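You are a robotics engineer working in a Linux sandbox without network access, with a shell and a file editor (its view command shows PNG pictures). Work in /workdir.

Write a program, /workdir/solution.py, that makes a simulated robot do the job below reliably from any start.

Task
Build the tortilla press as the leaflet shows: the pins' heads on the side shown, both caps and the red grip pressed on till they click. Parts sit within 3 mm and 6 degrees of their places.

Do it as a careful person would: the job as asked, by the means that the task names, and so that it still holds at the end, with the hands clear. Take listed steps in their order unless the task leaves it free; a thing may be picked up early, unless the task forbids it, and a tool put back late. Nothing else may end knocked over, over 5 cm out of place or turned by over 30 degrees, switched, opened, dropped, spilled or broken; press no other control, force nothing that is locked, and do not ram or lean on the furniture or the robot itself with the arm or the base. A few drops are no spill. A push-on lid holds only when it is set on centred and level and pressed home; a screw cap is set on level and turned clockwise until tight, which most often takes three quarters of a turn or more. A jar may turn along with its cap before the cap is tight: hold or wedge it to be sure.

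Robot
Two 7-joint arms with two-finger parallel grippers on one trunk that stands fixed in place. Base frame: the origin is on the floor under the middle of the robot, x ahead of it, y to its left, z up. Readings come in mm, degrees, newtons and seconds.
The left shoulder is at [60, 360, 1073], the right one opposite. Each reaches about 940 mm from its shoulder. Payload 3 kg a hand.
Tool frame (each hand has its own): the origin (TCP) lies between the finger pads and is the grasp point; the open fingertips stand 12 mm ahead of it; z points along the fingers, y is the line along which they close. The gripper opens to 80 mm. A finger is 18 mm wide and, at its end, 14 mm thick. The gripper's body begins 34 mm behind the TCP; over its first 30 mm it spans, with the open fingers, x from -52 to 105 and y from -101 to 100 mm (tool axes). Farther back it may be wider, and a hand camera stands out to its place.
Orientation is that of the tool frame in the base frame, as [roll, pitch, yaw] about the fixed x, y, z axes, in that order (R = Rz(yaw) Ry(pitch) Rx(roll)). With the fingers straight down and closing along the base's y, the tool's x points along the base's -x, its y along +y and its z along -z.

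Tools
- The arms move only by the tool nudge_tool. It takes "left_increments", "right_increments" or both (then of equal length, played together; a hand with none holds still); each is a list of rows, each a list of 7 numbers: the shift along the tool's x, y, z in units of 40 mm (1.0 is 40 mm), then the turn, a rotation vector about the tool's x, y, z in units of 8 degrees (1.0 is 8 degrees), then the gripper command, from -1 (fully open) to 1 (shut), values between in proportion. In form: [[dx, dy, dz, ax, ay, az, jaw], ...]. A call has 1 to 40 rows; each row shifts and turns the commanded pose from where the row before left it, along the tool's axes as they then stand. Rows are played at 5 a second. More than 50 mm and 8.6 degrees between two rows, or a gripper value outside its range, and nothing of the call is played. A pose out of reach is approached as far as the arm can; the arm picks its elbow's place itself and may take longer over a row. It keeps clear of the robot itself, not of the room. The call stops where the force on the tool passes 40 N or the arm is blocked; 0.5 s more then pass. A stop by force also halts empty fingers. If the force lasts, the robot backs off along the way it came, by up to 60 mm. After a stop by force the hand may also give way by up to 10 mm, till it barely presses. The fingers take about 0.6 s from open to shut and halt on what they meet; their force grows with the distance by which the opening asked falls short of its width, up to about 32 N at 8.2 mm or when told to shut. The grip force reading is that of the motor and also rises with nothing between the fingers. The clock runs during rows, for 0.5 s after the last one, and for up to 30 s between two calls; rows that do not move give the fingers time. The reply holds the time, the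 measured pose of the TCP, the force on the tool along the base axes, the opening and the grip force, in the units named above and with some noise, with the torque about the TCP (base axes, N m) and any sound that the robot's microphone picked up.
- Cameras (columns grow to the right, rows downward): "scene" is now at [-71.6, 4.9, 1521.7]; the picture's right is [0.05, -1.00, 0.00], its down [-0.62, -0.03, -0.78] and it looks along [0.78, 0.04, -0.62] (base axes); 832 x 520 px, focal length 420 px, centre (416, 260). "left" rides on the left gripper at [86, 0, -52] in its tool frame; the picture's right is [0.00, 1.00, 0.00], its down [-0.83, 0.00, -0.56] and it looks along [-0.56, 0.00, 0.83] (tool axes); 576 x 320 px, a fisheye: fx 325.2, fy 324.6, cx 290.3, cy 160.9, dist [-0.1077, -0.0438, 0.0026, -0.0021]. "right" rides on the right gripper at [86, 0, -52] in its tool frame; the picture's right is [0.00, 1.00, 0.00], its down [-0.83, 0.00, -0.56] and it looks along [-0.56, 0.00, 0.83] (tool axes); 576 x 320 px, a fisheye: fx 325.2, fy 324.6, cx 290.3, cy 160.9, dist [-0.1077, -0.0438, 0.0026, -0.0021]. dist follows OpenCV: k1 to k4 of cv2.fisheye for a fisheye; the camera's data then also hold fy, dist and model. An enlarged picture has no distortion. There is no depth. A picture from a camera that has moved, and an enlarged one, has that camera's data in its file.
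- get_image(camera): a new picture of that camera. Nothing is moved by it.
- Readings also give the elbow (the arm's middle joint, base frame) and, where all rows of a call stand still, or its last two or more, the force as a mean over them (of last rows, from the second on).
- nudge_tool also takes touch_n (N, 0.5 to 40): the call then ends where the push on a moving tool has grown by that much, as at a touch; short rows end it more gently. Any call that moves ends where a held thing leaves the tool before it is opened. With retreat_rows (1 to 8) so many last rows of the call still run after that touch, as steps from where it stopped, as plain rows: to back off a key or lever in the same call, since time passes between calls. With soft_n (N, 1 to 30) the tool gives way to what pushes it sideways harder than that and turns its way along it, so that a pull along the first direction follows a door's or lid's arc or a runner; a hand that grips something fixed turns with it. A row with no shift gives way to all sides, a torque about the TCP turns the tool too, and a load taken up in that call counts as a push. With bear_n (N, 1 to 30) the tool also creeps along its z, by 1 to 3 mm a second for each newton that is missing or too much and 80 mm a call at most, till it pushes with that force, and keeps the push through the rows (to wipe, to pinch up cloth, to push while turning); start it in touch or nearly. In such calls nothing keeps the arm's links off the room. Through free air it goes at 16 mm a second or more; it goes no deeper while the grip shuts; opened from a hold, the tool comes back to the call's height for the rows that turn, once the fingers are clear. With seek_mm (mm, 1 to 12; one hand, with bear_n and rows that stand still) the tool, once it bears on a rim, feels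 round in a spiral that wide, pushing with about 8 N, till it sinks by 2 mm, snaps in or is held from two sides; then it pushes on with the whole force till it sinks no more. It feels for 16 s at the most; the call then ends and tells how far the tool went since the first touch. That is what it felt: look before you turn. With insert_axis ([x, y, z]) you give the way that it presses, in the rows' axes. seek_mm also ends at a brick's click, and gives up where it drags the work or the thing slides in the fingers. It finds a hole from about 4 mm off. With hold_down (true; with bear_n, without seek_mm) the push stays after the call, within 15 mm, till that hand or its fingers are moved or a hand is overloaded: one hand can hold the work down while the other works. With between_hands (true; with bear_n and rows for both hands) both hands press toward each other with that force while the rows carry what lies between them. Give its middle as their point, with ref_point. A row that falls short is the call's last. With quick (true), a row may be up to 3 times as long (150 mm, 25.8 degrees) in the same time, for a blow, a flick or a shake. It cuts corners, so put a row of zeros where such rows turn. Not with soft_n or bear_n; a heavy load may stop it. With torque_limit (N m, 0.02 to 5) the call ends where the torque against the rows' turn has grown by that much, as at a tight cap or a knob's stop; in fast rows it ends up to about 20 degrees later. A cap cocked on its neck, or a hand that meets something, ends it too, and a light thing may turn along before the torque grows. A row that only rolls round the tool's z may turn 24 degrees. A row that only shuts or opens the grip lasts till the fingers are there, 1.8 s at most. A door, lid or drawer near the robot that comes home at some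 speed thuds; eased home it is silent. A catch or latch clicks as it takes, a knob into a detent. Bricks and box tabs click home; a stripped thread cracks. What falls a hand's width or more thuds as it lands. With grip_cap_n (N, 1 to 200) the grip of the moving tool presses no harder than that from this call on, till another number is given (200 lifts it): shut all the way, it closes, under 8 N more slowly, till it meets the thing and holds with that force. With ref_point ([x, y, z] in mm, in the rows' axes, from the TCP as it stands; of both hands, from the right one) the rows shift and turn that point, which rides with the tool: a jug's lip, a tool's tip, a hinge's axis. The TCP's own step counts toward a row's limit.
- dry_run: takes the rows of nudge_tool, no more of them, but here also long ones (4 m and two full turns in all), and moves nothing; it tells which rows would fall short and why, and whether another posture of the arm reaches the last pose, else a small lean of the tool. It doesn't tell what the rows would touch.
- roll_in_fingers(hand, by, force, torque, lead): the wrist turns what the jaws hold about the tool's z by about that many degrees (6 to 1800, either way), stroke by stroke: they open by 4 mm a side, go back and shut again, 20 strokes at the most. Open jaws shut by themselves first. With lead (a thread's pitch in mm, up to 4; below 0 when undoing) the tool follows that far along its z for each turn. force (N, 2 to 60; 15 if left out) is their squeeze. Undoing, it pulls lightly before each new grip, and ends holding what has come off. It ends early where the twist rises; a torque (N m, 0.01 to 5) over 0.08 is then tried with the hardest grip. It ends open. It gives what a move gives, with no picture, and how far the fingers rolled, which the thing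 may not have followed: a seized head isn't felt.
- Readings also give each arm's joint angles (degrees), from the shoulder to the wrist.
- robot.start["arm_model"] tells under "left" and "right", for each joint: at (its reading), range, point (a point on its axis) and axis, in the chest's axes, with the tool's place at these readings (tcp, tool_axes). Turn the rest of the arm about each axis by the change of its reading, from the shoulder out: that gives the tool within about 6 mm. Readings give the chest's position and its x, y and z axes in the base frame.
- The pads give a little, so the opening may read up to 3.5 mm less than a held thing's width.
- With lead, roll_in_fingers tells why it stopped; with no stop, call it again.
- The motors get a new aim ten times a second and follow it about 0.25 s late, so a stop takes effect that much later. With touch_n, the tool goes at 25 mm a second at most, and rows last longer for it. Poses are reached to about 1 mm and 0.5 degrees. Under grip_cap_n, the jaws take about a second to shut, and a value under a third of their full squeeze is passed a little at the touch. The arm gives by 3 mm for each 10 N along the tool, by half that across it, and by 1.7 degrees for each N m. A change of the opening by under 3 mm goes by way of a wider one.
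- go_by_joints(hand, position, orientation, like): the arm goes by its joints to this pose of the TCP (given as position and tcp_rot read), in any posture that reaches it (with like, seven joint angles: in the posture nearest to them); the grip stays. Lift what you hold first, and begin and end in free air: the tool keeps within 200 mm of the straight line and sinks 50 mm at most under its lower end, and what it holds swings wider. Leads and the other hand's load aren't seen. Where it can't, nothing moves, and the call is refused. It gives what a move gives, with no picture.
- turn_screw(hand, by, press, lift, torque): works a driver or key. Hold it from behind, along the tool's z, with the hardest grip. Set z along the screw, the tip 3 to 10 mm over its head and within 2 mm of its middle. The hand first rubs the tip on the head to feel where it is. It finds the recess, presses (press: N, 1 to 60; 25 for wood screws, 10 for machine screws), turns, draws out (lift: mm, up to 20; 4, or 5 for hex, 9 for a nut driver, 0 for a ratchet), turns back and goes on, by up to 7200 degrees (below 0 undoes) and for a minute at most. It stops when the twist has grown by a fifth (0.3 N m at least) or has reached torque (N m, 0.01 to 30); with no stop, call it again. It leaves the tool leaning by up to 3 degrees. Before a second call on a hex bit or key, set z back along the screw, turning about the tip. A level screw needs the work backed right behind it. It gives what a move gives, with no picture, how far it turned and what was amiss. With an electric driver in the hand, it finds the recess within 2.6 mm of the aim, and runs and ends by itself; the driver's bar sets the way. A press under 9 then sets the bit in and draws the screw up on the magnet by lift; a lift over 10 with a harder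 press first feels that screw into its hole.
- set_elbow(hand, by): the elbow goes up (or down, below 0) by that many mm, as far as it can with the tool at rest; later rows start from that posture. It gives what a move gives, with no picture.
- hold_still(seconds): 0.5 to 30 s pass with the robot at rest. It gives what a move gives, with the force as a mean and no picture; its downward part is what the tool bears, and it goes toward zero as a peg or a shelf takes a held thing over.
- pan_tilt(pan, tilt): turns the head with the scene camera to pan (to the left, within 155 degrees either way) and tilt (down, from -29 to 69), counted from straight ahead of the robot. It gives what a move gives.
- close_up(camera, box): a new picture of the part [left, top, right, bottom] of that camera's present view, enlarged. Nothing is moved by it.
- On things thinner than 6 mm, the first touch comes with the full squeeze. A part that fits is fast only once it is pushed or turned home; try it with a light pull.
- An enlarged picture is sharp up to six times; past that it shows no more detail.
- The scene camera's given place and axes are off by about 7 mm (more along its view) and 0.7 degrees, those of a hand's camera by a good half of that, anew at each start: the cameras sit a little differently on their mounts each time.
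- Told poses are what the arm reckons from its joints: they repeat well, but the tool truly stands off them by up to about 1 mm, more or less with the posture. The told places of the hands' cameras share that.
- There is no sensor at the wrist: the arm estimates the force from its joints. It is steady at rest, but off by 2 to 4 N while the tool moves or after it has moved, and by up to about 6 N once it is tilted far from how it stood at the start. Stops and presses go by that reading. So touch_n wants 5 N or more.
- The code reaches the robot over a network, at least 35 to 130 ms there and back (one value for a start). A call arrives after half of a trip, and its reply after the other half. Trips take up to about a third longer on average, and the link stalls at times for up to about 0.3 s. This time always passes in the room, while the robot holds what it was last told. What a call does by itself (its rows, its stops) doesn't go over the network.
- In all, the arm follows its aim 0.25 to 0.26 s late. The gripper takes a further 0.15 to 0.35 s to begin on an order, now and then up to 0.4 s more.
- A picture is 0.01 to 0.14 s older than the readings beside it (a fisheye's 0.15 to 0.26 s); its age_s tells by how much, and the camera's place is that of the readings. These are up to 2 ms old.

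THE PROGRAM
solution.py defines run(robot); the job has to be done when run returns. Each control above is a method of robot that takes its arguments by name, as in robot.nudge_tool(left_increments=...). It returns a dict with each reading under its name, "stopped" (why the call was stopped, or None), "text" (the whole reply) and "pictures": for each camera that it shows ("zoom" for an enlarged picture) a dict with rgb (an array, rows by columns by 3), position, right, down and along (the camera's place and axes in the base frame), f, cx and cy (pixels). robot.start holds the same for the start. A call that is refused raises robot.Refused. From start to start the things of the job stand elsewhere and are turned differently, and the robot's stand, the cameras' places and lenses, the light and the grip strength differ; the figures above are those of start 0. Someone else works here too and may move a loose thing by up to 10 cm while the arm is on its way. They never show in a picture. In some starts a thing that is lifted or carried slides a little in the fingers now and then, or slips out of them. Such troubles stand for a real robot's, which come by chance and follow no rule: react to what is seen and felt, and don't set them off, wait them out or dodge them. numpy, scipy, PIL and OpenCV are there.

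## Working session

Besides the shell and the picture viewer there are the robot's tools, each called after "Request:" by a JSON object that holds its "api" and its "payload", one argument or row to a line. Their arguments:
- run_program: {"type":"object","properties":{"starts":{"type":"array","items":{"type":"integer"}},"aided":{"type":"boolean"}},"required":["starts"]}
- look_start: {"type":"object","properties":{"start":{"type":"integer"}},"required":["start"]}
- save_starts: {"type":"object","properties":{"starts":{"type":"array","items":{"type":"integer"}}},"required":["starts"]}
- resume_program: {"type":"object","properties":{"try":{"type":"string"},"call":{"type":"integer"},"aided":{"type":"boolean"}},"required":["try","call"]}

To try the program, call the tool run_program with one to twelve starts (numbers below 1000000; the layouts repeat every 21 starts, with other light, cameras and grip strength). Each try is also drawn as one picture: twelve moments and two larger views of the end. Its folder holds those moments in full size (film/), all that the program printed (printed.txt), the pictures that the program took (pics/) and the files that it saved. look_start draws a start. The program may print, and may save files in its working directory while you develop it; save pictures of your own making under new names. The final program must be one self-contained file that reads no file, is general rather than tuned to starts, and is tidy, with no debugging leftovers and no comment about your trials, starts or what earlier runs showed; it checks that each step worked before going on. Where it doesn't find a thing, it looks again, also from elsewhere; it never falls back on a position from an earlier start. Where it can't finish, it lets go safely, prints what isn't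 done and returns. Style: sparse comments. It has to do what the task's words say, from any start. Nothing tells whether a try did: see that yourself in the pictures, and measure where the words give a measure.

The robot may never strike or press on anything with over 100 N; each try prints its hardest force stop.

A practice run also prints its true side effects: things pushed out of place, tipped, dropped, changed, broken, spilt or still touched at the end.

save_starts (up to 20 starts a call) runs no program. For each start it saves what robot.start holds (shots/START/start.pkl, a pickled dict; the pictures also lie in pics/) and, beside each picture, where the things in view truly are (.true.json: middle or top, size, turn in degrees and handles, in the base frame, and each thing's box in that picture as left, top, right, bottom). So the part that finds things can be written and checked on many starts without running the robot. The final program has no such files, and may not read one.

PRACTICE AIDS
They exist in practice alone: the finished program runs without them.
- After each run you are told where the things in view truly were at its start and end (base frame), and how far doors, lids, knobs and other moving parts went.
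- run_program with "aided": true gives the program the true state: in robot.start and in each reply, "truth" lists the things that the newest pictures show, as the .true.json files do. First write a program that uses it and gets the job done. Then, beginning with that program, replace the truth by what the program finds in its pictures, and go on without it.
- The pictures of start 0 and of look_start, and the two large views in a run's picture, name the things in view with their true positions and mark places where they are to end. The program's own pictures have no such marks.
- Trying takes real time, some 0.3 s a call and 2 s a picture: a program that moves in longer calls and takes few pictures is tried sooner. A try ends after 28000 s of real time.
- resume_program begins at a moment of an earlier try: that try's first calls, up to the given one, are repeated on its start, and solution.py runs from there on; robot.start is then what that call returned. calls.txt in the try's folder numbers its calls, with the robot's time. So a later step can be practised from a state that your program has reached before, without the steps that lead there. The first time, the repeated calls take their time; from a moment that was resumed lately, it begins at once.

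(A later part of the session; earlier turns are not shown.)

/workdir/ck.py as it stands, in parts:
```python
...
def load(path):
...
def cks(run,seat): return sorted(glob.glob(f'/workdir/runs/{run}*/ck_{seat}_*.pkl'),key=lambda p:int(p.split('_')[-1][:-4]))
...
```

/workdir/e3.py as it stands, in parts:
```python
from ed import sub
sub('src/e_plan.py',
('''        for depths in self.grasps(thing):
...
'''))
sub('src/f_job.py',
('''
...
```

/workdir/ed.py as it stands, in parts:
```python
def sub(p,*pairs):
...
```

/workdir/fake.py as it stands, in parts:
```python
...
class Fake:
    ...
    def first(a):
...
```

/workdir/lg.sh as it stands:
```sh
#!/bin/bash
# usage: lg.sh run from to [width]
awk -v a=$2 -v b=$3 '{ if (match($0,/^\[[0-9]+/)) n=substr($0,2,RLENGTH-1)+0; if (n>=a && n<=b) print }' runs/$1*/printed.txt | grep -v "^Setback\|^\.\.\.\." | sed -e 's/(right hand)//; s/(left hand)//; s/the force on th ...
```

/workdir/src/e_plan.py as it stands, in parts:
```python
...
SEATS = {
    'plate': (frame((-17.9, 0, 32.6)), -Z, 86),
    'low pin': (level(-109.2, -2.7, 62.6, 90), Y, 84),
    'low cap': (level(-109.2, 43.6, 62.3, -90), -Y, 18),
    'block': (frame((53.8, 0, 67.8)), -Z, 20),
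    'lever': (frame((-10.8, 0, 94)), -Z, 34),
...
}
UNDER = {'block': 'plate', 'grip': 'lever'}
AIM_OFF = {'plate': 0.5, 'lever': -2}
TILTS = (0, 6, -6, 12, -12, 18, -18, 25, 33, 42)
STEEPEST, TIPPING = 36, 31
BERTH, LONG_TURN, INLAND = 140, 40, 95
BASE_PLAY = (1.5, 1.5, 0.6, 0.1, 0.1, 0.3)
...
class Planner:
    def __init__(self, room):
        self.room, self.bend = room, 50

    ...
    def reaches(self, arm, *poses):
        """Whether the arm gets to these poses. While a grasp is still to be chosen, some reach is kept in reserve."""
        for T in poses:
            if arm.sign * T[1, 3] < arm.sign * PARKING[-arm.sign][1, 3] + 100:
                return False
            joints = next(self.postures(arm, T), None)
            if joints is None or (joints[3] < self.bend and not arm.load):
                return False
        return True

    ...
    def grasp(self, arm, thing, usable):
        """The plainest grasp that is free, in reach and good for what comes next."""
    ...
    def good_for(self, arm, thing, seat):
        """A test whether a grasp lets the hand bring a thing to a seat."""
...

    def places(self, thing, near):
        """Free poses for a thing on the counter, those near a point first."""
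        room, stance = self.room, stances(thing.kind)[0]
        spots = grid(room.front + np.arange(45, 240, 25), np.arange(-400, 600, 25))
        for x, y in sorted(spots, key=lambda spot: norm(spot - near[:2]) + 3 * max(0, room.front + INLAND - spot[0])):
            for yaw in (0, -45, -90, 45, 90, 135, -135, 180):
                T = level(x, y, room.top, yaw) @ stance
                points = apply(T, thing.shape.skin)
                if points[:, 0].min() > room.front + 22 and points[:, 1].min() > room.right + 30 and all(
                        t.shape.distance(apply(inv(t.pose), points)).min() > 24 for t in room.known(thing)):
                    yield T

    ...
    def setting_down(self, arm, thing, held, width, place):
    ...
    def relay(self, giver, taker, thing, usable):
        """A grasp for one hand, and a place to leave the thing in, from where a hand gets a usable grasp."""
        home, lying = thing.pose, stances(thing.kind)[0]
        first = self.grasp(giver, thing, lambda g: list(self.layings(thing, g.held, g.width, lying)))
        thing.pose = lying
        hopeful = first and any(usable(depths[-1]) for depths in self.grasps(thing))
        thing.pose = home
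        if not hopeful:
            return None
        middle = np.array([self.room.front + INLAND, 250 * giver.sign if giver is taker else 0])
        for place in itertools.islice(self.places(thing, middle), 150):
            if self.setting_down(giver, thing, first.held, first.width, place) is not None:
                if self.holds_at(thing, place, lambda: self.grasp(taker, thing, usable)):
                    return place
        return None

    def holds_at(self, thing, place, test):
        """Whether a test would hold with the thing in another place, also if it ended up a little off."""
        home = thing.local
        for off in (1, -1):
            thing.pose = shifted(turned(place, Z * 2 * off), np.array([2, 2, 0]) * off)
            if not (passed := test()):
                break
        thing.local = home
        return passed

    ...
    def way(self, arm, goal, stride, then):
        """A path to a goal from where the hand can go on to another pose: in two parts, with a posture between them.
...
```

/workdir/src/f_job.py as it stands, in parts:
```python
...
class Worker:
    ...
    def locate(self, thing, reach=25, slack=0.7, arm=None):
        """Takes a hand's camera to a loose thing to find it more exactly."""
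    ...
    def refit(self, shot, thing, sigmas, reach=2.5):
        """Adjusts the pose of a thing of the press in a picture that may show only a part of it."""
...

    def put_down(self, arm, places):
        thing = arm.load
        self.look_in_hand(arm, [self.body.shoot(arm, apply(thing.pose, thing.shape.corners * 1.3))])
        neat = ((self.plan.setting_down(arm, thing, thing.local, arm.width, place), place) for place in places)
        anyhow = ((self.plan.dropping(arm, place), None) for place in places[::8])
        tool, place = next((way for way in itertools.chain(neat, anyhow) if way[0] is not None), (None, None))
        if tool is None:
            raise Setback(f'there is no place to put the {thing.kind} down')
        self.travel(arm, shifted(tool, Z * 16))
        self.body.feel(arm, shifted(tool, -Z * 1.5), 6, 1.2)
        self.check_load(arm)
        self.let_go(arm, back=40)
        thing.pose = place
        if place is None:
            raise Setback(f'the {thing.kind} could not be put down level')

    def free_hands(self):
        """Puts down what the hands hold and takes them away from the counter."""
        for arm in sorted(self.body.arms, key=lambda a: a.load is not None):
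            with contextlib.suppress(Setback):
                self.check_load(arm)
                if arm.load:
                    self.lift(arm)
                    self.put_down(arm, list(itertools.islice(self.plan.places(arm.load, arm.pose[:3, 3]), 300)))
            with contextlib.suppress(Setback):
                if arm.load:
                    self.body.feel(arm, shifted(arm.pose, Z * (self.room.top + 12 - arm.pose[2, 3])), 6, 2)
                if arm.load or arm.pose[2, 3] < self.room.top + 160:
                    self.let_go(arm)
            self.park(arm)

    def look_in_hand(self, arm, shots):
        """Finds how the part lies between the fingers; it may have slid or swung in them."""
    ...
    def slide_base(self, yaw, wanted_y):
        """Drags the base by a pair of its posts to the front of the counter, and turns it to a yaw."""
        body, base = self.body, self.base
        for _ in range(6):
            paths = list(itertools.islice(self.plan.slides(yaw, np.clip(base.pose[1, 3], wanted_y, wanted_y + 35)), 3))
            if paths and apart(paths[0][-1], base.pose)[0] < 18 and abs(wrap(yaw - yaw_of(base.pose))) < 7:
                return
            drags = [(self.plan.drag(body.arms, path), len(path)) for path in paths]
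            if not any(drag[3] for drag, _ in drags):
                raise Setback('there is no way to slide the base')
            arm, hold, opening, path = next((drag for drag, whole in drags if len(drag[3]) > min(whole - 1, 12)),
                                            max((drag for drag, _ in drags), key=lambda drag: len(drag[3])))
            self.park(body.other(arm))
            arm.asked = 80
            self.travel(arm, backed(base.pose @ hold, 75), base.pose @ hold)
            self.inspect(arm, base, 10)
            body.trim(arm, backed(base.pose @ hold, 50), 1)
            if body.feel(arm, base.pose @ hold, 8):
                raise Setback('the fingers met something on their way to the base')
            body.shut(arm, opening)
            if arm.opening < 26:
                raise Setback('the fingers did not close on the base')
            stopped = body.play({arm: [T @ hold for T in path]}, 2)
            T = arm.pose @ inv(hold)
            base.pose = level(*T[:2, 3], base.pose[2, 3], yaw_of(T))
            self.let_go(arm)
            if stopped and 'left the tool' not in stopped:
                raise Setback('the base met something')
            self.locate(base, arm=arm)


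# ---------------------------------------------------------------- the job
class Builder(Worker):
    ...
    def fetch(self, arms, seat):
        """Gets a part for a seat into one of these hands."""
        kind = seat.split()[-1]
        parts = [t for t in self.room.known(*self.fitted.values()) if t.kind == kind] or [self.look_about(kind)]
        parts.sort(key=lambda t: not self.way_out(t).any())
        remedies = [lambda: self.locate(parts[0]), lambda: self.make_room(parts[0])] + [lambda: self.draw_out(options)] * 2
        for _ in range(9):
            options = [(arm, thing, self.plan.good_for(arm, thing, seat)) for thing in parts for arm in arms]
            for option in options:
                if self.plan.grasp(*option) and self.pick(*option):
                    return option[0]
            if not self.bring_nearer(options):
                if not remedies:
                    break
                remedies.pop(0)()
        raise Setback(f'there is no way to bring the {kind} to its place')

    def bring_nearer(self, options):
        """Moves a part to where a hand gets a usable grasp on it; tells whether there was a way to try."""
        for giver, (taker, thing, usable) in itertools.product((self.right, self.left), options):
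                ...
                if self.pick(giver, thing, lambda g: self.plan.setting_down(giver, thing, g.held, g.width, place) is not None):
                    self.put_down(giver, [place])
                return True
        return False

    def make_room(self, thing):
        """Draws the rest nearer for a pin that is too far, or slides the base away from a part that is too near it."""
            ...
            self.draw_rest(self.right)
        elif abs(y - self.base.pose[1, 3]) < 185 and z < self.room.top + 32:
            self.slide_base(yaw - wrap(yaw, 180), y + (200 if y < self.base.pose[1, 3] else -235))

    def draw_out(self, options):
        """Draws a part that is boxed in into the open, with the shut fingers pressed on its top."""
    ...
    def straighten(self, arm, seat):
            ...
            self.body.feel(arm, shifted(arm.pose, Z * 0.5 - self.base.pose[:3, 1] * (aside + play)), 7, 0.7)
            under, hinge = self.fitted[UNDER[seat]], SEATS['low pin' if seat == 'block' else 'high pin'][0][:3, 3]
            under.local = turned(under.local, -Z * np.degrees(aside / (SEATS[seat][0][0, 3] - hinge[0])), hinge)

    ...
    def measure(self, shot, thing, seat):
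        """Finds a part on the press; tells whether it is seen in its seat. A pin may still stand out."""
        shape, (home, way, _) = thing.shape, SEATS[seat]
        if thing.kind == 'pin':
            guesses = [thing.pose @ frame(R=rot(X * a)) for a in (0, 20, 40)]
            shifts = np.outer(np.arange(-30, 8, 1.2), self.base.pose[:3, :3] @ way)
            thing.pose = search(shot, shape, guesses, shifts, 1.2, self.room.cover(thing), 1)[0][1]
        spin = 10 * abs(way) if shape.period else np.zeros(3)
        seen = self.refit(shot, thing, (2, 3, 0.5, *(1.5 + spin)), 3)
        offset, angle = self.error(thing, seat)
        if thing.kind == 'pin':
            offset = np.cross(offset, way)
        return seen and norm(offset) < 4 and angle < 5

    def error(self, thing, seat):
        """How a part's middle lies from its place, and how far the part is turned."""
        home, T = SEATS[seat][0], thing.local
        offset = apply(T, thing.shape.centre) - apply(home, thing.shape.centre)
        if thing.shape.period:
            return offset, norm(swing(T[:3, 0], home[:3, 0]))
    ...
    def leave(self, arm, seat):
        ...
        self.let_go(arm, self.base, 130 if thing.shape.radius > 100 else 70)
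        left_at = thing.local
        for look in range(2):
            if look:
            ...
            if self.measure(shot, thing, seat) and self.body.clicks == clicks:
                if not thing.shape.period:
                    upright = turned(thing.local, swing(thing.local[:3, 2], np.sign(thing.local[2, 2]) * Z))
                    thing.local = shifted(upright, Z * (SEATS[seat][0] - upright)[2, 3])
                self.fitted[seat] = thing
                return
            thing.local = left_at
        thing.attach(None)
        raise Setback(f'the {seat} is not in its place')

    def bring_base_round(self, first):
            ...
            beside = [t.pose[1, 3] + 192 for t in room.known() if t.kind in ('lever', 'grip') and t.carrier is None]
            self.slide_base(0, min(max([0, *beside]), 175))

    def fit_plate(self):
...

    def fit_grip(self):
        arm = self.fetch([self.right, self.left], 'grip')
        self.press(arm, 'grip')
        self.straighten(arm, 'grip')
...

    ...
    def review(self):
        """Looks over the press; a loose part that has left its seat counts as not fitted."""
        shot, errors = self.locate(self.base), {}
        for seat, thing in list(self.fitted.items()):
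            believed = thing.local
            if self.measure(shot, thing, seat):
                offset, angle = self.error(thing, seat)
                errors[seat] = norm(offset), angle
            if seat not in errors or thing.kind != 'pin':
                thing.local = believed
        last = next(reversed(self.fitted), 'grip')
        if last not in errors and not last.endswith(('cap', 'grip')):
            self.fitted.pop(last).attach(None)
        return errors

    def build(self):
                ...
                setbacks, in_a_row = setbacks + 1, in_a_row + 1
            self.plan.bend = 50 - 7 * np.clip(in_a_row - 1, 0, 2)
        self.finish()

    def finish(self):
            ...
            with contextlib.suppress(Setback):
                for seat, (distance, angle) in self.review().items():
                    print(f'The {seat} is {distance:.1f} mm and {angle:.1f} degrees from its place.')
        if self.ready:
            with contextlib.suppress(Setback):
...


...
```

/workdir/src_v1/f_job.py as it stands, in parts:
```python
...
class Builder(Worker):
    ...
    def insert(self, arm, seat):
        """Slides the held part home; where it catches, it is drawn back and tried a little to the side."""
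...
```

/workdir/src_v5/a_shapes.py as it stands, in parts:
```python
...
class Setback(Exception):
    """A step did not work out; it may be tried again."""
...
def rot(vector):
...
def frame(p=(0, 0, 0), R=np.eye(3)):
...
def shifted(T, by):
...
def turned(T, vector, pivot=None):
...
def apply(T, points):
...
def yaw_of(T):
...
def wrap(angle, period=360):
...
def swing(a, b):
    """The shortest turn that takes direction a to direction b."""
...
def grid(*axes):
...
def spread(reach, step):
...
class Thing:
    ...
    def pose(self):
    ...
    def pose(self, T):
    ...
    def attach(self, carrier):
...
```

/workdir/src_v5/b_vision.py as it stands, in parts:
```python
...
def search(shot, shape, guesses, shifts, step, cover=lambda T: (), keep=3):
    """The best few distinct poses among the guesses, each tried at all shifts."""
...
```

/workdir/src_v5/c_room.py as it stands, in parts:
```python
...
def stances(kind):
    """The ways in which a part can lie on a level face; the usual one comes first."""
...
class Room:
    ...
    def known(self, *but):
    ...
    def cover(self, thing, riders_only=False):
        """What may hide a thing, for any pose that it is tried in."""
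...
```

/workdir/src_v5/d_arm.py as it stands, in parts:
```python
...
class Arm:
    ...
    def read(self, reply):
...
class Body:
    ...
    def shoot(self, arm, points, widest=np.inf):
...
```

View /workdir/pics/a.png

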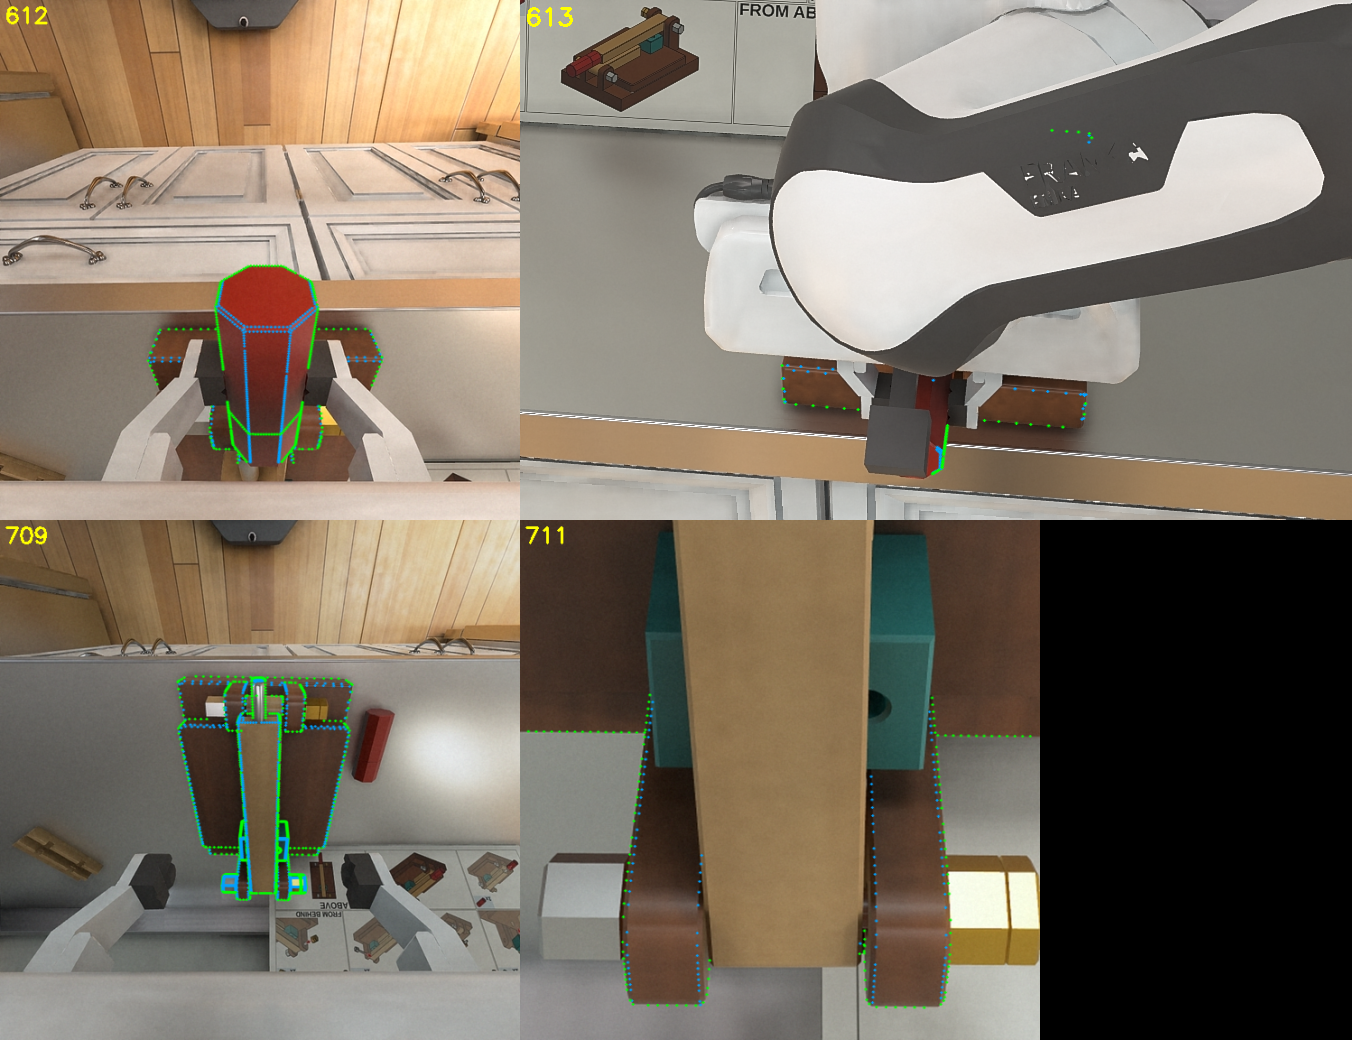

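```bash
cd /workdir; grep -n "SETBACK\|STEP" runs/029_start55/printed.txt | cut -c1-140; ./lg.sh 029_start55 95 240 150 | grep -v "fit \|match\|measure\|error\|leaflet\|nudge" | head -150
```

```text
21:[12 12s] STEP plate cpu 8
29:[22 36s] SETBACK the base met something
51:[33 48s] STEP plate cpu 10
75:[57 103s] STEP low pin cpu 12
112:[96 187s] STEP low cap cpu 14
121:[99 201s] SETBACK there is no way to bring the cap to its place
149:[109 242s] STEP low cap cpu 83
158:[112 255s] SETBACK there is no way to bring the cap to its place
185:[121 294s] STEP low cap cpu 153
194:[124 308s] SETBACK there is no way to bring the cap to its place
221:[133 346s] STEP low cap cpu 228
236:[145 371s] SETBACK there is no place to put the cap down
271:[163 402s] STEP low cap cpu 233
287:[176 433s] SETBACK the right hand did not get to its place (stopped in row 30 (right hand): the held thing left the tool; the commanded 
291:[176 433s] SETBACK the cap has slipped out of the hand
317:[187 447s] STEP low cap cpu 237
329:[198 467s] SETBACK the left hand did not get to its place (stopped in row 10 (left hand): the held thing left the tool; the commanded po
332:[198 467s] SETBACK the cap has slipped out of the hand
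358:[209 482s] STEP low cap cpu 239
366:[212 495s] SETBACK there is no way to slide the base
393:[221 509s] STEP low cap cpu 249
401:[224 522s] SETBACK there is no way to slide the base
428:[233 536s] STEP low cap cpu 260
436:[236 549s] SETBACK there is no way to slide the base
[96 187s] STEP low cap cpu 14
[96 187s] locate cap
[98 201s] inspect right cap 25 0.7
[99 201s] -> [ 692.3 -408.4 924. ] -78.8 err [1.3 0.6 0. ] yaw 1 tilt 90
[99 201s] make_room cap
[99 201s] draw_out
[99 201s] draw_out
[99 201s] SETBACK there is no way to bring the cap to its place
[99 201s] free_hands
[100 233s] go_by_joints
[101 236s] overview
[105 236s] top 914.4 front 602.0 right -512.0
[105 236s] base [744.2 5.6 915.1] -4 err [ 0.2 -0.2 1.3] yaw -0 tilt 0
[105 236s] plate [726.7 6.8 947.7] -4 err [-1.2 -0.1 -0.3] yaw 0 tilt 0
[105 236s] block [738.2 470.7 929.4] 168 err [-1.8 -0.3 -0.6] yaw 0 tilt 0
[105 236s] lever [ 798. -172. 925.4] -3 err [-0. -0. -0.6] yaw 0 tilt 90
[105 236s] grip [ 689.5 -240.6 928.4] 14 err [-0.5 -0.6 -0.6] yaw 0 tilt 90
[105 236s] rest [ 810. -324.6 914.4] 104 
[105 236s] cap [ 692.3 -408.4 924. ] -79 err [1.3 0.6 0. ] yaw 1 tilt 90
[105 236s] cap [ 647.4 -299.3 923.9] -112 err [ 0.4 -1.3 -0.1] yaw 0 tilt 90
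[105 236s] pin [634.4 8.5 978.5] 86 err [-1.6 0.2 1.5] yaw -0 tilt 90
[105 236s] pin [ 785.7 -334.6 929. ] 105 err [ 2.8 -4. -1. ] yaw -43 tilt 90
[105 236s] review
[105 236s] locate base
[106 242s] inspect left base 25 0.7
[109 242s] -> [744.3 5.7 914.9] -4.3 err [ 0.4 -0.1 1.1] yaw -0 tilt 0
[109 242s] STEP low cap cpu 83
[109 242s] locate cap
[111 255s] inspect right cap 25 0.7
[112 255s] -> [ 692.3 -408.6 923.9] -79.0 err [ 1.3 0.4 -0.1] yaw 1 tilt 90
[112 255s] make_room cap
[112 255s] draw_out
[112 255s] draw_out
[112 255s] SETBACK there is no way to bring the cap to its place
[112 255s] free_hands
[113 288s] overview
[117 288s] top 914.4 front 602.0 right -512.0
[117 288s] base [744.3 5.7 914.9] -4 err [ 0.4 -0.1 1.1] yaw -0 tilt 0
[117 288s] plate [726.9 7. 947.5] -4 err [-1. 0. -0.5] yaw 0 tilt 0
[117 288s] block [738.2 470.7 929.4] 168 err [-1.8 -0.3 -0.6] yaw 0 tilt 0
[117 288s] lever [ 798. -172. 925.4] -3 err [-0. -0. -0.6] yaw 0 tilt 90
[117 288s] grip [ 689.5 -240.6 928.4] 14 err [-0.5 -0.6 -0.6] yaw 0 tilt 90
[117 288s] rest [ 810. -324.6 914.4] 104 
[117 288s] cap [ 692.3 -408.6 923.9] -79 err [ 1.3 0.4 -0.1] yaw 1 tilt 90
[117 288s] cap [ 647.4 -299.3 923.9] -112 err [ 0.4 -1.3 -0.1] yaw 0 tilt 90
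[117 288s] pin [635.5 7.8 978.5] 87 err [-0.5 -0.5 1.5] yaw 1 tilt 90
[117 288s] pin [ 785.7 -334.6 929. ] 105 err [ 2.8 -4. -1. ] yaw -43 tilt 90
[117 288s] review
[117 288s] locate base
[118 294s] inspect left base 25 0.7
[121 294s] -> [744. 5.9 915.1] -4.4 err [ 0.1 -0.1 1.3] yaw -0 tilt 0
[121 294s] STEP low cap cpu 153
[121 294s] locate cap
[123 308s] inspect right cap 25 0.7
[124 308s] -> [ 692.4 -408.8 923.9] -78.7 err [ 1.4 0.2 -0.1] yaw 1 tilt 90
[124 308s] make_room cap
[124 308s] draw_out
[124 308s] draw_out
[124 308s] SETBACK there is no way to bring the cap to its place
[124 308s] free_hands
[125 341s] overview
[129 341s] top 914.4 front 602.0 right -512.0
[129 341s] base [744. 5.9 915.1] -4 err [ 0.1 -0.1 1.3] yaw -0 tilt 0
[129 341s] plate [726.6 7.1 947.8] -4 err [-1.3 0.1 -0.2] yaw 0 tilt 0
[129 341s] block [738.2 470.7 929.4] 168 err [-1.8 -0.3 -0.6] yaw 0 tilt 0
[129 341s] lever [ 798. -172. 925.4] -3 err [-0. -0. -0.6] yaw 0 tilt 90
[129 341s] grip [ 689.5 -240.6 928.4] 14 err [-0.5 -0.6 -0.6] yaw 0 tilt 90
[129 341s] rest [ 810. -324.6 914.4] 104 
[129 341s] cap [ 692.4 -408.8 923.9] -79 err [ 1.4 0.2 -0.1] yaw 1 tilt 90
[129 341s] cap [ 647.4 -299.3 923.9] -112 err [ 0.4 -1.3 -0.1] yaw 0 tilt 90
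[129 341s] pin [635.1 8. 978.6] 87 err [-0.9 -0.4 1.6] yaw 1 tilt 90
[129 341s] pin [ 785.7 -334.6 929. ] 105 err [ 2.8 -4. -1. ] yaw -43 tilt 90
[129 341s] review
[129 341s] locate base
[130 346s] inspect left base 25 0.7
[133 346s] -> [744. 5.6 915.1] -4.3 err [ 0.2 -0.3 1.3] yaw -0 tilt 0
[133 346s] STEP low cap cpu 228
[133 346s] pick right cap
[135 357s] inspect right cap 14
[136 357s] -> [ 691.4 -409.1 925.1] -79.1 err [ 0.4 -0.1 1.1] yaw 1 tilt 90
[137 360s] inspect right cap 5
[138 360s] -> [ 691.1 -408.7 924.9] -79.1 err [0.1 0.3 0.9] yaw 1 tilt 90
[144 371s] holds cap w 20.8 [-3.6 0. 4.3] joints [-10.1 21. 8.9 109.5 -19.5 48.5 90.5]
[144 371s] put_down right
[145 371s] SETBACK there is no place to put the cap down
[145 371s] free_hands
[146 373s] put_down right
[149 383s] let_go right
[151 387s] let_go right
[154 393s] go_by_joints
[155 396s] overview
[159 396s] top 914.4 front 602.0 right -512.0
[159 396s] base [744. 5.6 915.1] -4 err [ 0.2 -0.3 1.3] yaw -0 tilt 0
[159 396s] plate [726.7 6.8 947.8] -4 err [-1.3 -0.1 -0.2] yaw 0 tilt 0
[159 396s] block [738.2 470.7 929.4] 168 err [-1.8 -0.3 -0.6] yaw 0 tilt 0
[159 396s] lever [ 798. -172. 925.4] -3 err [-0. -0. -0.6] yaw 0 tilt 90
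[159 396s] grip [ 689.5 -240.6 928.4] 14 err [-0.5 -0.6 -0.6] yaw 0 tilt 90
[159 396s] rest [ 810. -324.6 914.4] 104 
[159 396s] cap [ 697. -400. 923.9] 0 err [-1. 0. -0.1] yaw 1 tilt 90
[159 396s] cap [ 647.4 -299.3 923.9] -112 err [ 0.4 -1.3 -0.1] yaw 0 tilt 90
[159 396s] pin [635.1 7.7 978.6] 87 err [-0.9 -0.7 1.6] yaw 1 tilt 90
[159 396s] pin [ 785.7 -334.6 929. ] 105 err [ 2.8 -4. -1. ] yaw -43 tilt 90
[159 396s] review
[159 396s] locate base
[160 402s] inspect left base 25 0.7
[163 402s] -> [744.3 5.4 914.9] -4.4 err [ 0.4 -0.4 1.1] yaw -0 tilt 0
[163 402s] STEP low cap cpu 233
[163 402s] pick right cap
[165 413s] inspect right cap 14
[166 413s] -> [ 697.8 -400.2 924.7] 0.2 err [-0.2 -0.2 0.7] yaw 1 tilt 90
[167 415s] inspect right cap 5
[168 415s] -> [ 697.4 -400.2 924.8] 0.3 err [-0.6 -0.2 0.8] yaw 1 tilt 90
[174 426s] holds cap w 20.8 [-3.2 -0. 4.3] joints [ 5.1 18.1 -9. 117.1 6.5 33.1 -8.9]
[174 426s] put_down right
[176 433s] DRIFT right [26.6 27. 2. 88.6 -1. 53.7 -0.9] planned [41.2 65.6 0. 36.6 0.8 65.8 -4.4] gap 209
[176 433s] free_hands
[176 433s] SETBACK the cap has slipped out of the hand
[176 433s] let_go right
[179 440s] overview
[183 440s] top 914.4 front 602.0 right -512.0
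[183 440s] base [744.3 5.4 914.9] -4 err [ 0.4 -0.4 1.1] yaw -0 tilt 0
[183 440s] plate [726.9 6.7 947.5] -4 err [-1. -0.2 -0.5] yaw 0 tilt 0
[183 440s] block [738.2 470.7 929.4] 168 err [-1.8 -0.3 -0.6] yaw 0 tilt 0
[183 440s] lever [ 798. -172. 925.4] -3 err [-0. 1. -0.6] yaw 1 tilt 90
[183 440s] grip [ 689.5 -240.6 928.4] 14 err [-0.5 -0.6 -0.6] yaw 0 tilt 90
[183 440s] rest [ 810. -324.6 914.4] 104 
[183 440s] cap [ 643.1 -156.8 923.9] 33 err [ 0.1 -0.8 -0.1] yaw 0 tilt 90
[183 440s] cap [ 647.4 -299.3 923.9] -112 err [ 0.4 -1.3 -0.1] yaw 0 tilt 90
[183 440s] pin [635.3 7.5 978.3] 87 err [-0.7 -0.8 1.3] yaw 1 tilt 90
[183 440s] pin [ 785.7 -334.6 929. ] 105 err [ 2.8 -4. -1. ] yaw -43 tilt 90
[183 440s] review
[183 440s] locate base
[184 447s] inspect left base 25 0.7
[187 447s] -> [744.5 5.8 915.6] -4.3 err [0.4 0. 1.8] yaw -0 tilt 0
[187 447s] STEP low cap cpu 237
[187 447s] pick left cap
[188 450s] inspect left cap 14
[189 450s] -> [ 643.5 -156.7 925.1] 32.6 err [ 0.5 -0.7 1.1] yaw -0 tilt 90
[190 453s] inspect left cap 5
[191 453s] -> [ 643.4 -156.7 925.2] 32.7 err [ 0.4 -0.7 1.2] yaw -0 tilt 90
[197 464s] holds cap w 20.7 [-2.7 -0. 4.2] joints [ 30.4 51.8 23.8 61.6 -32.3 69.7 89.6]
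[198 467s] free_hands
[198 467s] SETBACK the cap has slipped out of the hand
[198 467s] let_go left
[201 476s] overview
[205 476s] top 914.4 front 602.0 right -512.0
[205 476s] base [744.5 5.8 915.6] -4 err [0.4 0. 1.8] yaw -0 tilt 0
[205 476s] plate [727. 7.1 948.2] -4 err [-1. 0.2 0.2] yaw 0 tilt 0
[205 476s] block [738.2 470.7 929.4] 168 err [-1.8 -0.3 -0.6] yaw 0 tilt 0
[205 476s] lever [ 798. -172. 925.4] -3 err [-0. 1. -0.6] yaw 1 tilt 90
```

```bash
cd /workdir; ./lg.sh 029_start55 205 226 150 | grep -v "fit \|match\|measure\|error\|leaflet\|nudge" | head -50; ls runs/029_start55/pics | tail -12
```

```text
[205 476s] top 914.4 front 602.0 right -512.0
[205 476s] base [744.5 5.8 915.6] -4 err [0.4 0. 1.8] yaw -0 tilt 0
[205 476s] plate [727. 7.1 948.2] -4 err [-1. 0.2 0.2] yaw 0 tilt 0
[205 476s] block [738.2 470.7 929.4] 168 err [-1.8 -0.3 -0.6] yaw 0 tilt 0
[205 476s] lever [ 798. -172. 925.4] -3 err [-0. 1. -0.6] yaw 1 tilt 90
[205 476s] grip [ 689.5 -240.6 928.4] 14 err [-0.5 -0.6 -0.6] yaw 0 tilt 90
[205 476s] rest [ 810. -324.6 914.4] 104 
[205 476s] cap [ 706.2 -116.2 923.9] 24 err [ 0.2 -0.2 -0.1] yaw 1 tilt 90
[205 476s] cap [ 647.4 -299.3 923.9] -112 err [ 0.4 -1.3 -0.1] yaw 0 tilt 90
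[205 476s] pin [636.3 7.8 978.6] 88 err [ 0.3 -0.5 1.6] yaw 2 tilt 90
[205 476s] pin [ 785.7 -334.6 929. ] 105 err [ 2.8 -4. -1. ] yaw -43 tilt 90
[205 476s] review
[205 476s] locate base
[206 482s] inspect left base 25 0.7
[209 482s] -> [744.3 5.7 915.3] -4.3 err [ 0.3 -0.1 1.5] yaw -0 tilt 0
[209 482s] STEP low cap cpu 239
[209 482s] locate cap
[211 495s] inspect right cap 25 0.7
[212 495s] -> [ 707.2 -116.2 924.1] -154.1 err [ 1.2 -0.2 0.1] yaw 3 tilt 90
[212 495s] make_room cap
[212 495s] slide_base -1.7763568394002505e-15 83.84671266681774
[212 495s] SETBACK there is no way to slide the base
[212 495s] free_hands
[213 503s] overview
[217 503s] top 914.4 front 602.0 right -512.0
[217 503s] base [744.3 5.7 915.3] -4 err [ 0.3 -0.1 1.5] yaw -0 tilt 0
[217 503s] plate [726.8 7. 947.9] -4 err [-1.1 0. -0.1] yaw 0 tilt 0
[217 503s] block [738.2 470.7 929.4] 168 err [-1.8 -0.3 -0.6] yaw 0 tilt 0
[217 503s] lever [ 798. -172. 925.4] -3 err [-0. 1. -0.6] yaw 1 tilt 90
[217 503s] grip [ 689.5 -240.6 928.4] 14 err [-0.5 -0.6 -0.6] yaw 0 tilt 90
[217 503s] rest [ 810. -324.6 914.4] 104 
[217 503s] cap [ 707.2 -116.2 924.1] -154 err [ 1.2 -0.2 0.1] yaw 3 tilt 90
[217 503s] cap [ 647.4 -299.3 923.9] -112 err [ 0.4 -1.3 -0.1] yaw 0 tilt 90
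[217 503s] pin [635.2 7.2 978.5] 88 err [-0.9 -1.1 1.5] yaw 2 tilt 90
[217 503s] pin [ 785.7 -334.6 929. ] 105 err [ 2.8 -4. -1. ] yaw -43 tilt 90
[217 503s] review
[217 503s] locate base
[218 509s] inspect left base 25 0.7
[221 509s] -> [744.1 5.7 915.3] -4.4 err [ 0.2 -0.1 1.5] yaw -0 tilt 0
[221 509s] STEP low cap cpu 249
[221 509s] locate cap
[223 522s] inspect right cap 25 0.7
[224 522s] -> [ 706.9 -116.3 924. ] -154.1 err [ 0.9 -0.3 -0. ] yaw 3 tilt 90
[224 522s] make_room cap
[224 522s] slide_base 3.552713678800501e-15 83.70722703333747
[224 522s] SETBACK there is no way to slide the base
[224 522s] free_hands
[225 530s] overview
264_zoom.json
264_zoom.png
265_zoom.json
265_zoom.png
267_zoom.json
267_zoom.png
268_zoom.json
268_zoom.png
269_zoom.json
269_zoom.png
272_zoom.json
272_zoom.png
```

```bash
cd /workdir; rm -rf src_v6; cp -r src src_v6; cat ed.py; cat a3.py | head -30; cat fk.sh; wc -l fake.py; cat fake.py
```

```text
def sub(p,*pairs):
    p='/workdir/'+p; s=open(p).read()
    for a,b in pairs:
        assert a in s,(p,a)
        s=s.replace(a,b)
    open(p,'w').write(s)
exec(open('/workdir/ck.py').read())
J=load(cks('026_start45','high_cap')[1]); R=J.room; P=J.plan
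thing=[t for t in R.known(*J.fitted.values()) if t.kind=='cap'][0]
for st in (1,2):
  for yaw in (0,15,30,45):
   for dz in (0,0.8):
    thing.pose=level(692.4,-75.8,R.top+dz,yaw)@stances('cap')[st]
    lying=stances('cap')[0]
    out=[]
    for giver in J.body.arms:
        g=P.grasp(giver,thing,lambda g: list(P.layings(thing,g.held,g.width,lying)))
        pl=P.relay(giver,J.left,thing,P.good_for(J.left,thing,'high cap'))
        out.append((g and (desc(g.tool),round(g.tool[2,3]-R.top,1)),None if pl is None else pl[:2,3]))
    print(st,yaw,dz,out)
#!/bin/bash
(python3 fake.py $1 0 1 2 3 4 5 6 7 8 9 > /tmp/fa.txt 2>&1 & python3 fake.py $1 10 11 12 13 14 15 16 17 18 19 > /tmp/fb.txt 2>&1; wait; cat /tmp/fa.txt /tmp/fb.txt | cut -c1-${2:-220} | awk '{k=$4; c[k]++; if ($1!="BAD" || c[k]%4==1) print}')
80 fake.py
import sys,pickle,time,traceback,json,glob
import t2
src=''.join(open(f).read() for f in sorted(glob.glob('/workdir/src/[a-h]_*.py')))
exec(compile(src,'sol','exec'))
class Fake:
    class Refused(Exception): pass
    def __init__(s,n):
        s.start=pickle.load(open(f'shots/{n}/start.pkl','rb')); s.r={k:v for k,v in s.start.items() if k not in('pictures',)}; s.rows=0; s.calls=0; s.log=[]
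        s.T={h:frame(s.r[h+'_position'],Rotation.from_euler('xyz',s.r[h+'_tcp_rot'],degrees=True).as_matrix()) for h in('left','right')}; s.stop={'left':0,'right':0}
    def nudge_tool(s,**k):
        s.calls+=1
        for h in('left','right'):
            for r in k.get(h+'_increments',[]):
                assert norm(r[:3])*40<=50 and norm(r[3:6])*8<=8.6,r
                s.T[h]=s.T[h]@frame(np.array(r[:3])*40,rot(np.array(r[3:6])*8)); s.rows+=1
                s.r[h+'_gripper_width']=max(40*(1-r[6]),s.stop[h])
                if r[6]<1: s.stop[h]=0
                a=getattr(s.job,h); q=s.r[h+'_joint angles']=a.track(np.array(s.r[h+'_joint angles']),[s.T[h]])[0]
                if s.job.room.right:
                    w=[s.job.plan.link_gap(a,q),a.spare(q),q[3]]; s.worst=np.minimum(s.worst,w)
                    if (w[0]<10 or w[1]<0) and '-b' in sys.argv: print('BAD',h,'call',s.calls,[x.name for x in traceback.extract_stack()][2:-3],np.round(w),np.round(s.T[h][:3,3]),np.round(q))
            s.r[h+'_position']=s.T[h][:3,3]; s.r[h+'_tcp_rot']=Rotation.from_matrix(s.T[h][:3,:3]).as_euler('xyz',degrees=True)
        s.r['text']=''; return s.r
    worst=[999]*3; swings=0
    def go_by_joints(s,hand,like,**k): "-s" in sys.argv and print("SW",hand,np.round(s.T[hand][:3,3]),np.round(s.r[hand+"_joint angles"]),np.round(like),getattr(s.job,hand).load is not None); s.r[hand+'_joint angles']=np.array(like); s.swings+=1; return s.r
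def make(n,verbose=False):
    L,tr=t2.load(n); f=Fake(n); J=Builder(f); f.job=J; R=J.room
    try: R.front,R.right,lp,rp=pickle.load(open(f'cache/{n}.pkl','rb'))
    except Exception:
        sh=t2.pano(L); Q=t2.Room(); Q.find_counter(sh); Q.find(sh,Q.leaflet,10); Q.find(sh,Q.base,10); seen=Q.base.pose; Q.base.pose=tr['base'][0]; sh.pose=sh.pose@Q.register(sh,seen); Q.leaflet.local=None; Q.find_counter(sh); Q.survey(sh)
        R.front,R.right,lp,rp=Q.front,Q.right,Q.leaflet.pose,Q.rest.pose; pickle.dump((R.front,R.right,lp,rp),open(f'cache/{n}.pkl','wb'))
    tr['leaflet']=[lp]; a,b=tr['pin']; tr['rest']=[frame((a[:3,3]+b[:3,3])/2-Z*14.7,a[:3,:3])]
    for t in R.things: t.local=tr[t.kind].pop()
    ev=f.log
    def first(a):
        J.ready=True; J.body.play({arm: arm.leg(arm.pose, PARKING[arm.sign], 36) for arm in J.body.arms}, 1)
    J.first_look=first; J.inspect=lambda *a,**k:None; J.sight=lambda *a:None; J.refit=lambda *a,**k:True; J.look_in_hand=lambda *a:True; J.body.shoot=lambda *a:None; J.butt_lever=lambda a:None
    g0=J.plan.grasp
    def grasp(arm,thing,usable):
        g=g0(arm,thing,usable)
        if g: J.last=g,thing
        return g
    J.plan.grasp=grasp
    d0=J.plan.drag
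    def drag(*a):
        J.last=None; return d0(*a)
    J.plan.drag=drag
    sh0=J.body.shut
    def desc(T):
        z=T[:3,2]; x=T[:3,0]; y=T[:3,1]
        return 'h%.0f t%.0f l%.0f'%(np.degrees(np.arctan2(y[0],-y[1]))+0,np.degrees(np.arcsin(-x[2]/max(np.hypot(x[2],z[2]),1e-9))),np.degrees(np.arcsin(y[2])))
    def shut(arm,o=0):
        if J.last and norm(J.last[0].tool[:3,3]-arm.pose[:3,3])<3:
            f.stop[arm.side]=J.last[0].width; ev.append(f'{arm.side[0]}:{J.last[1].kind}{J.last[0].width}@{arm.pose[0,3]-R.front:.0f},{arm.pose[1,3]:.0f},{arm.pose[2,3]-915:.0f} {desc(arm.pose)}')
        else: f.stop[arm.side]=0 if o else 66; ev.append(f'{arm.side[0]}:hold{o} {desc(arm.pose)}')
        sh0(arm,o)
    J.body.shut=shut
    def press(arm,seat,helper=None): J.slide_in(arm,seat,0,-5)
    J.press=press
    lg=J.let_go
    def let_go(arm,*a,**k):
        ev.append('->'+desc(arm.pose) if arm.load else '-> base %.0f,%.0f,%.0f'%(R.base.pose[0,3]-R.front,R.base.pose[1,3],yaw_of(R.base.pose))); lg(arm,*a,**k)
    J.let_go=let_go
    def measure(shot,thing,seat):
        thing.local=frame(SEATS[seat][0][:3,3],thing.local[:3,:3]); return True
    J.measure=measure
    J.overview=lambda:None
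    return J,f
if __name__=='__main__':
    import os; os.makedirs('cache',exist_ok=True)
    v='-v' in sys.argv
    for n in map(int,[a for a in sys.argv[1:] if a[0]!='-'] or range(20)):
        J,f=make(n); t0=time.time(); res='ok'
        try:
            J.first_look(0)
            for s in SEATS: J.step(s)
            J.review()
        except Setback as e: res=f'FAIL {e} at {traceback.extract_tb(e.__traceback__)[-2].name}'
        print(n,res,list(J.fitted)[-1:],'rows',f.rows,'calls',f.calls,'cpu %.0f'%(time.time()-t0),'front',J.room.front,'gap/spare/j4',np.round(f.worst),'swings',f.swings,flush=True)
        if v or res!='ok': print('   ',' | '.join(f.log))
```

```bash
cd /workdir; cat > /tmp/e1.py <<'EOF'
import sys; sys.path.insert(0,'/workdir')
from ed import sub
sub('src/e_plan.py',
("UNDER = {'block': 'plate', 'grip': 'lever'}\n", "UNDER = {'block': 'plate', 'grip': 'lever'}\nHINGES = {'plate': np.array([-109.2, 0, 62.6]), 'lever': np.array([105.2, 0, 94])}\n"),
("BERTH, LONG_TURN, INLAND = 140, 40, 95", "BERTH, LONG_TURN, INLAND, EASY_REACH = 140, 40, 95, 770"),
('''    def places(self, thing, near):
        """Free poses for a thing on the counter, those near a point first."""
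        room, stance = self.room, stances(thing.kind)[0]
        spots = grid(room.front + np.arange(45, 240, 25), np.arange(-400, 600, 25))
        for x, y in sorted(spots, key=lambda spot: norm(spot - near[:2]) + 3 * max(0, room.front + INLAND - spot[0])):
''','''    def places(self, thing, near, *arms):
        """Free poses for a thing on the counter; first those near a point, off the edge and in easy reach."""
        room, stance = self.room, stances(thing.kind)[0]

        def cost(spot):
            stretch = max(0, *(norm(spot - arm.hubs[0, :2]) - EASY_REACH for arm in arms))
            return norm(spot - near[:2]) + 3 * max(0, room.front + INLAND - spot[0]) + 8 * stretch

        for x, y in sorted(grid(room.front + np.arange(45, 240, 25), np.arange(-400, 600, 25)), key=cost):
'''),
('''        for place in itertools.islice(self.places(thing, middle), 150):
            if self.setting_down(giver, thing, first.held, first.width, place) is not None:
                if self.holds_at(thing, place, lambda: self.grasp(taker, thing, usable)):
                    return place
        return None
''','''        places = (place for place in itertools.islice(self.places(thing, middle, giver, taker), 400)
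                  if self.setting_down(giver, thing, first.held, first.width, place) is not None)
        return next((place for place in itertools.islice(places, 90)
                     if self.holds_at(thing, place, lambda: self.grasp(taker, thing, usable))), None)
'''),
('''        for off in (1, -1):
            thing.pose = shifted(turned(place, Z * 2 * off), np.array([2, 2, 0]) * off)
''','''        for off in (self.caution, -self.caution):
            thing.pose = shifted(turned(place, Z * off), (X + Y) * off)
'''),
("self.room, self.bend = room, 50", "self.room, self.caution = room, 2"),
("joints[3] < self.bend and", "joints[3] < 36 + 7 * self.caution and"),
)
sub('src/f_job.py',
("            self.plan.bend = 50 - 7 * np.clip(in_a_row - 1, 0, 2)", "            self.plan.caution = np.clip(3 - in_a_row, 0, 2)"),
('''    def put_down(self, arm, places):
        thing = arm.load
        self.look_in_hand(arm, [self.body.shoot(arm, apply(thing.pose, thing.shape.corners * 1.3))])
''','''    def put_down(self, arm, wanted=None):
        """Lays the held part in the place that is wanted, or else as near as can be."""
        thing = arm.load
        self.look_in_hand(arm, [self.body.shoot(arm, apply(thing.pose, thing.shape.corners * 1.3))])
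        places = [] if wanted is None else [wanted]
        places += itertools.islice(self.plan.places(thing, [*places, arm.pose][0][:3, 3], arm), 300)
'''),
("self.put_down(arm, list(itertools.islice(self.plan.places(arm.load, arm.pose[:3, 3]), 300)))", "self.put_down(arm)"),
("self.put_down(giver, [place])", "self.put_down(giver, place)"),
('''        """Drags the base by a pair of its posts to the front of the counter, and turns it to a yaw."""''',
 '''        """Drags the base to the front of the counter and turns it to a yaw; tells whether there was a way."""'''),
('''abs(wrap(yaw - yaw_of(base.pose))) < 7:
                return
''','''abs(wrap(yaw - yaw_of(base.pose))) < 7:
                break
'''),
("                raise Setback('there is no way to slide the base')\n            arm, hold", "                return False\n            arm, hold"),
('''                raise Setback('the base met something')
            self.locate(base, arm=arm)
''','''                raise Setback('the base met something')
            self.locate(base, arm=arm)
        return True
'''),
('''        remedies = [lambda: self.locate(parts[0]), lambda: self.make_room(parts[0])] + [lambda: self.draw_out(options)] * 2
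''','''        remedies = [lambda: self.locate(parts[0])] + [lambda: self.draw_out(options), lambda: self.make_room(parts[0])] * 2
'''),
('''            self.slide_base(yaw - wrap(yaw, 180), y + (200 if y < self.base.pose[1, 3] else -235))
''','''            if self.slide_base(yaw - wrap(yaw, 180), y + (200 if y < self.base.pose[1, 3] else -235)):
                self.review()
'''),
('''            under, hinge = self.fitted[UNDER[seat]], SEATS['low pin' if seat == 'block' else 'high pin'][0][:3, 3]
''','''            under, hinge = self.fitted[UNDER[seat]], HINGES[UNDER[seat]]
'''),
('''        """Finds a part on the press; tells whether it is seen in its seat. A pin may still stand out."""
        shape, (home, way, _) = thing.shape, SEATS[seat]
        if thing.kind == 'pin':
            guesses = [thing.pose @ frame(R=rot(X * a)) for a in (0, 20, 40)]
            shifts = np.outer(np.arange(-30, 8, 1.2), self.base.pose[:3, :3] @ way)
            thing.pose = search(shot, shape, guesses, shifts, 1.2, self.room.cover(thing), 1)[0][1]
        spin = 10 * abs(way) if shape.period else np.zeros(3)
        seen = self.refit(shot, thing, (2, 3, 0.5, *(1.5 + spin)), 3)
        offset, angle = self.error(thing, seat)
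        if thing.kind == 'pin':
            offset = np.cross(offset, way)
        return seen and norm(offset) < 4 and angle < 5

    def error(self, thing, seat):
        """How a part's middle lies from its place, and how far the part is turned."""
        home, T = SEATS[seat][0], thing.local
        offset = apply(T, thing.shape.centre) - apply(home, thing.shape.centre)
''','''        """Finds a part on the press; tells whether it is seen in its seat. A pin may stand out, a hinged part swing."""
        shape, (home, way, _), believed = thing.shape, SEATS[seat], thing.local
        guesses, shifts = [thing.pose], np.zeros((1, 3))
        if thing.kind == 'pin':
            guesses = [thing.pose @ frame(R=rot(X * a)) for a in (0, 20, 40)]
            shifts = np.outer(np.arange(-30, 8, 1.2), self.base.pose[:3, :3] @ way)
        elif seat in HINGES:
            guesses = [self.base.pose @ turned(believed, Z * a, HINGES[seat]) for a in spread(6, 0.3)]
        thing.pose = search(shot, shape, guesses, shifts, 1.2, self.room.cover(thing), 1)[0][1]
        spin = 10 * abs(way) if shape.period else np.zeros(3)
        seen = self.refit(shot, thing, (2, 3, 0.5, *(1.5 + spin)), 3)
        offset, angle = self.error(thing, seat, apply(inv(home), HINGES[seat]) if seat in HINGES else None)
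        if not seen or norm(np.cross(offset, way) if thing.kind == 'pin' else offset) > 4 or angle > 5:
            thing.local = believed
            return False
        if not shape.period:
            upright = turned(thing.local, swing(thing.local[:3, 2], np.sign(thing.local[2, 2]) * Z))
            thing.local = shifted(upright, Z * (home - upright)[2, 3])
        return True

    def error(self, thing, seat, point=None):
        """How a part's middle, or another point of it, lies from its place, and how far the part is turned."""
        home, T = SEATS[seat][0], thing.local
        offset = apply(T - home, thing.shape.centre if point is None else point)
'''),
('''        left_at = thing.local
        for look in range(2):''','''        for look in range(2):'''),
('''                if not thing.shape.period:
                    upright = turned(thing.local, swing(thing.local[:3, 2], np.sign(thing.local[2, 2]) * Z))
                    thing.local = shifted(upright, Z * (SEATS[seat][0] - upright)[2, 3])
                self.fitted[seat] = thing
                return
            thing.local = left_at
''','''                self.fitted[seat] = thing
                return
'''),
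('''            self.slide_base(0, min(max([0, *beside]), 175))
''','''            if not self.slide_base(0, min(max([0, *beside]), 175)) and abs(yaw_of(self.base.pose)) > 25:
                raise Setback('there is no way to turn the base')
'''),
('''    def fit_grip(self):
''','''    def fit_grip(self):
        self.review()
'''),
('''        shot, errors = self.locate(self.base), {}
        for seat, thing in list(self.fitted.items()):
            believed = thing.local
            if self.measure(shot, thing, seat):
                offset, angle = self.error(thing, seat)
                errors[seat] = norm(offset), angle
            if seat not in errors or thing.kind != 'pin':
                thing.local = believed
        last = next(reversed(self.fitted), 'grip')
        if last not in errors and not last.endswith(('cap', 'grip')):
            self.fitted.pop(last).attach(None)
        return errors
''','''        shot = self.locate(self.base)
        seen = [seat for seat, thing in self.fitted.items() if self.measure(shot, thing, seat)]
        last = next(reversed(self.fitted), 'grip')
        if last not in seen and not last.endswith(('cap', 'grip')):
            self.fitted.pop(last).attach(None)
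        return seen
'''),
('''                for seat, (distance, angle) in self.review().items():
                    print(f'The {seat} is {distance:.1f} mm and {angle:.1f} degrees from its place.')
''','''                for seat in self.review():
                    offset, angle = self.error(self.fitted[seat], seat)
                    print(f'The {seat} is {norm(offset):.1f} mm and {angle:.1f} degrees from its place.')
'''),
)
EOF
python3 /tmp/e1.py; grep -n "bend" src/*.py fake.py dev.py
```

```text
(no output)
```

```bash
cd /workdir; cat > /tmp/e2.py <<'EOF'
import sys; sys.path.insert(0,'/workdir')
from ed import sub
sub('src/f_job.py',
("            thing.local = shifted(upright, Z * (home - upright)[2, 3])\n", "            thing.local = frame((believed[0, 3], upright[1, 3], home[2, 3]), upright[:3, :3])\n"),
('''            self.fitted.pop(last).attach(None)
        return seen
''','''            self.fitted.pop(last).attach(None)
            raise Setback(f'the {last} has left its place')
        return seen
'''))
EOF
python3 /tmp/e2.py
cat > a4.py <<'EOF'
exec(open('/workdir/ck.py').read())
for k in (0,-4,-3):
    p=cks('029_start55','low_cap')[k]; J=load(p); R=J.room; P=J.plan; print(p)
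    for thing in [t for t in R.known(*J.fitted.values()) if t.kind=='cap']:
        u=P.good_for(J.left,thing,'low cap'); t0=time.time()
        print(thing.pose[:3,3], round(yaw_of(thing.pose)), 'direct', bool(P.grasp(J.left,thing,u)))
        for giver in J.body.arms:
            t0=time.time(); pl=P.relay(giver,J.left,thing,u); print('  ',giver.side,None if pl is None else (pl[:2,3],round(yaw_of(pl))),f'{time.time()-t0:.1f}s')
EOF
python3 a4.py
```

```text
/workdir/runs/029_start55/ck_low_cap_96.pkl
[ 691.4 -410.5  923.9] -79 direct False
   left None 0.0s
   right (array([ 647., -125.]), 45) 0.2s
[ 647.4 -299.3  923.9] -112 direct False
   left None 0.1s
   right (array([ 647., -125.]), -135) 0.5s
/workdir/runs/029_start55/ck_low_cap_187.pkl
[ 643.1 -156.8  923.9] 33 direct True
   left (array([697., 250.]), 0) 0.0s
   right (array([ 647., -125.]), 45) 0.2s
[ 647.4 -299.3  923.9] -112 direct False
   left None 0.1s
   right (array([647., 200.]), -135) 1.1s
/workdir/runs/029_start55/ck_low_cap_209.pkl
[ 706.2 -116.2  923.9] 24 direct False
   left None 0.5s
   right None 0.9s
[ 647.4 -299.3  923.9] -112 direct False
   left None 0.1s
   right (array([ 647., -125.]), -135) 0.6s
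```

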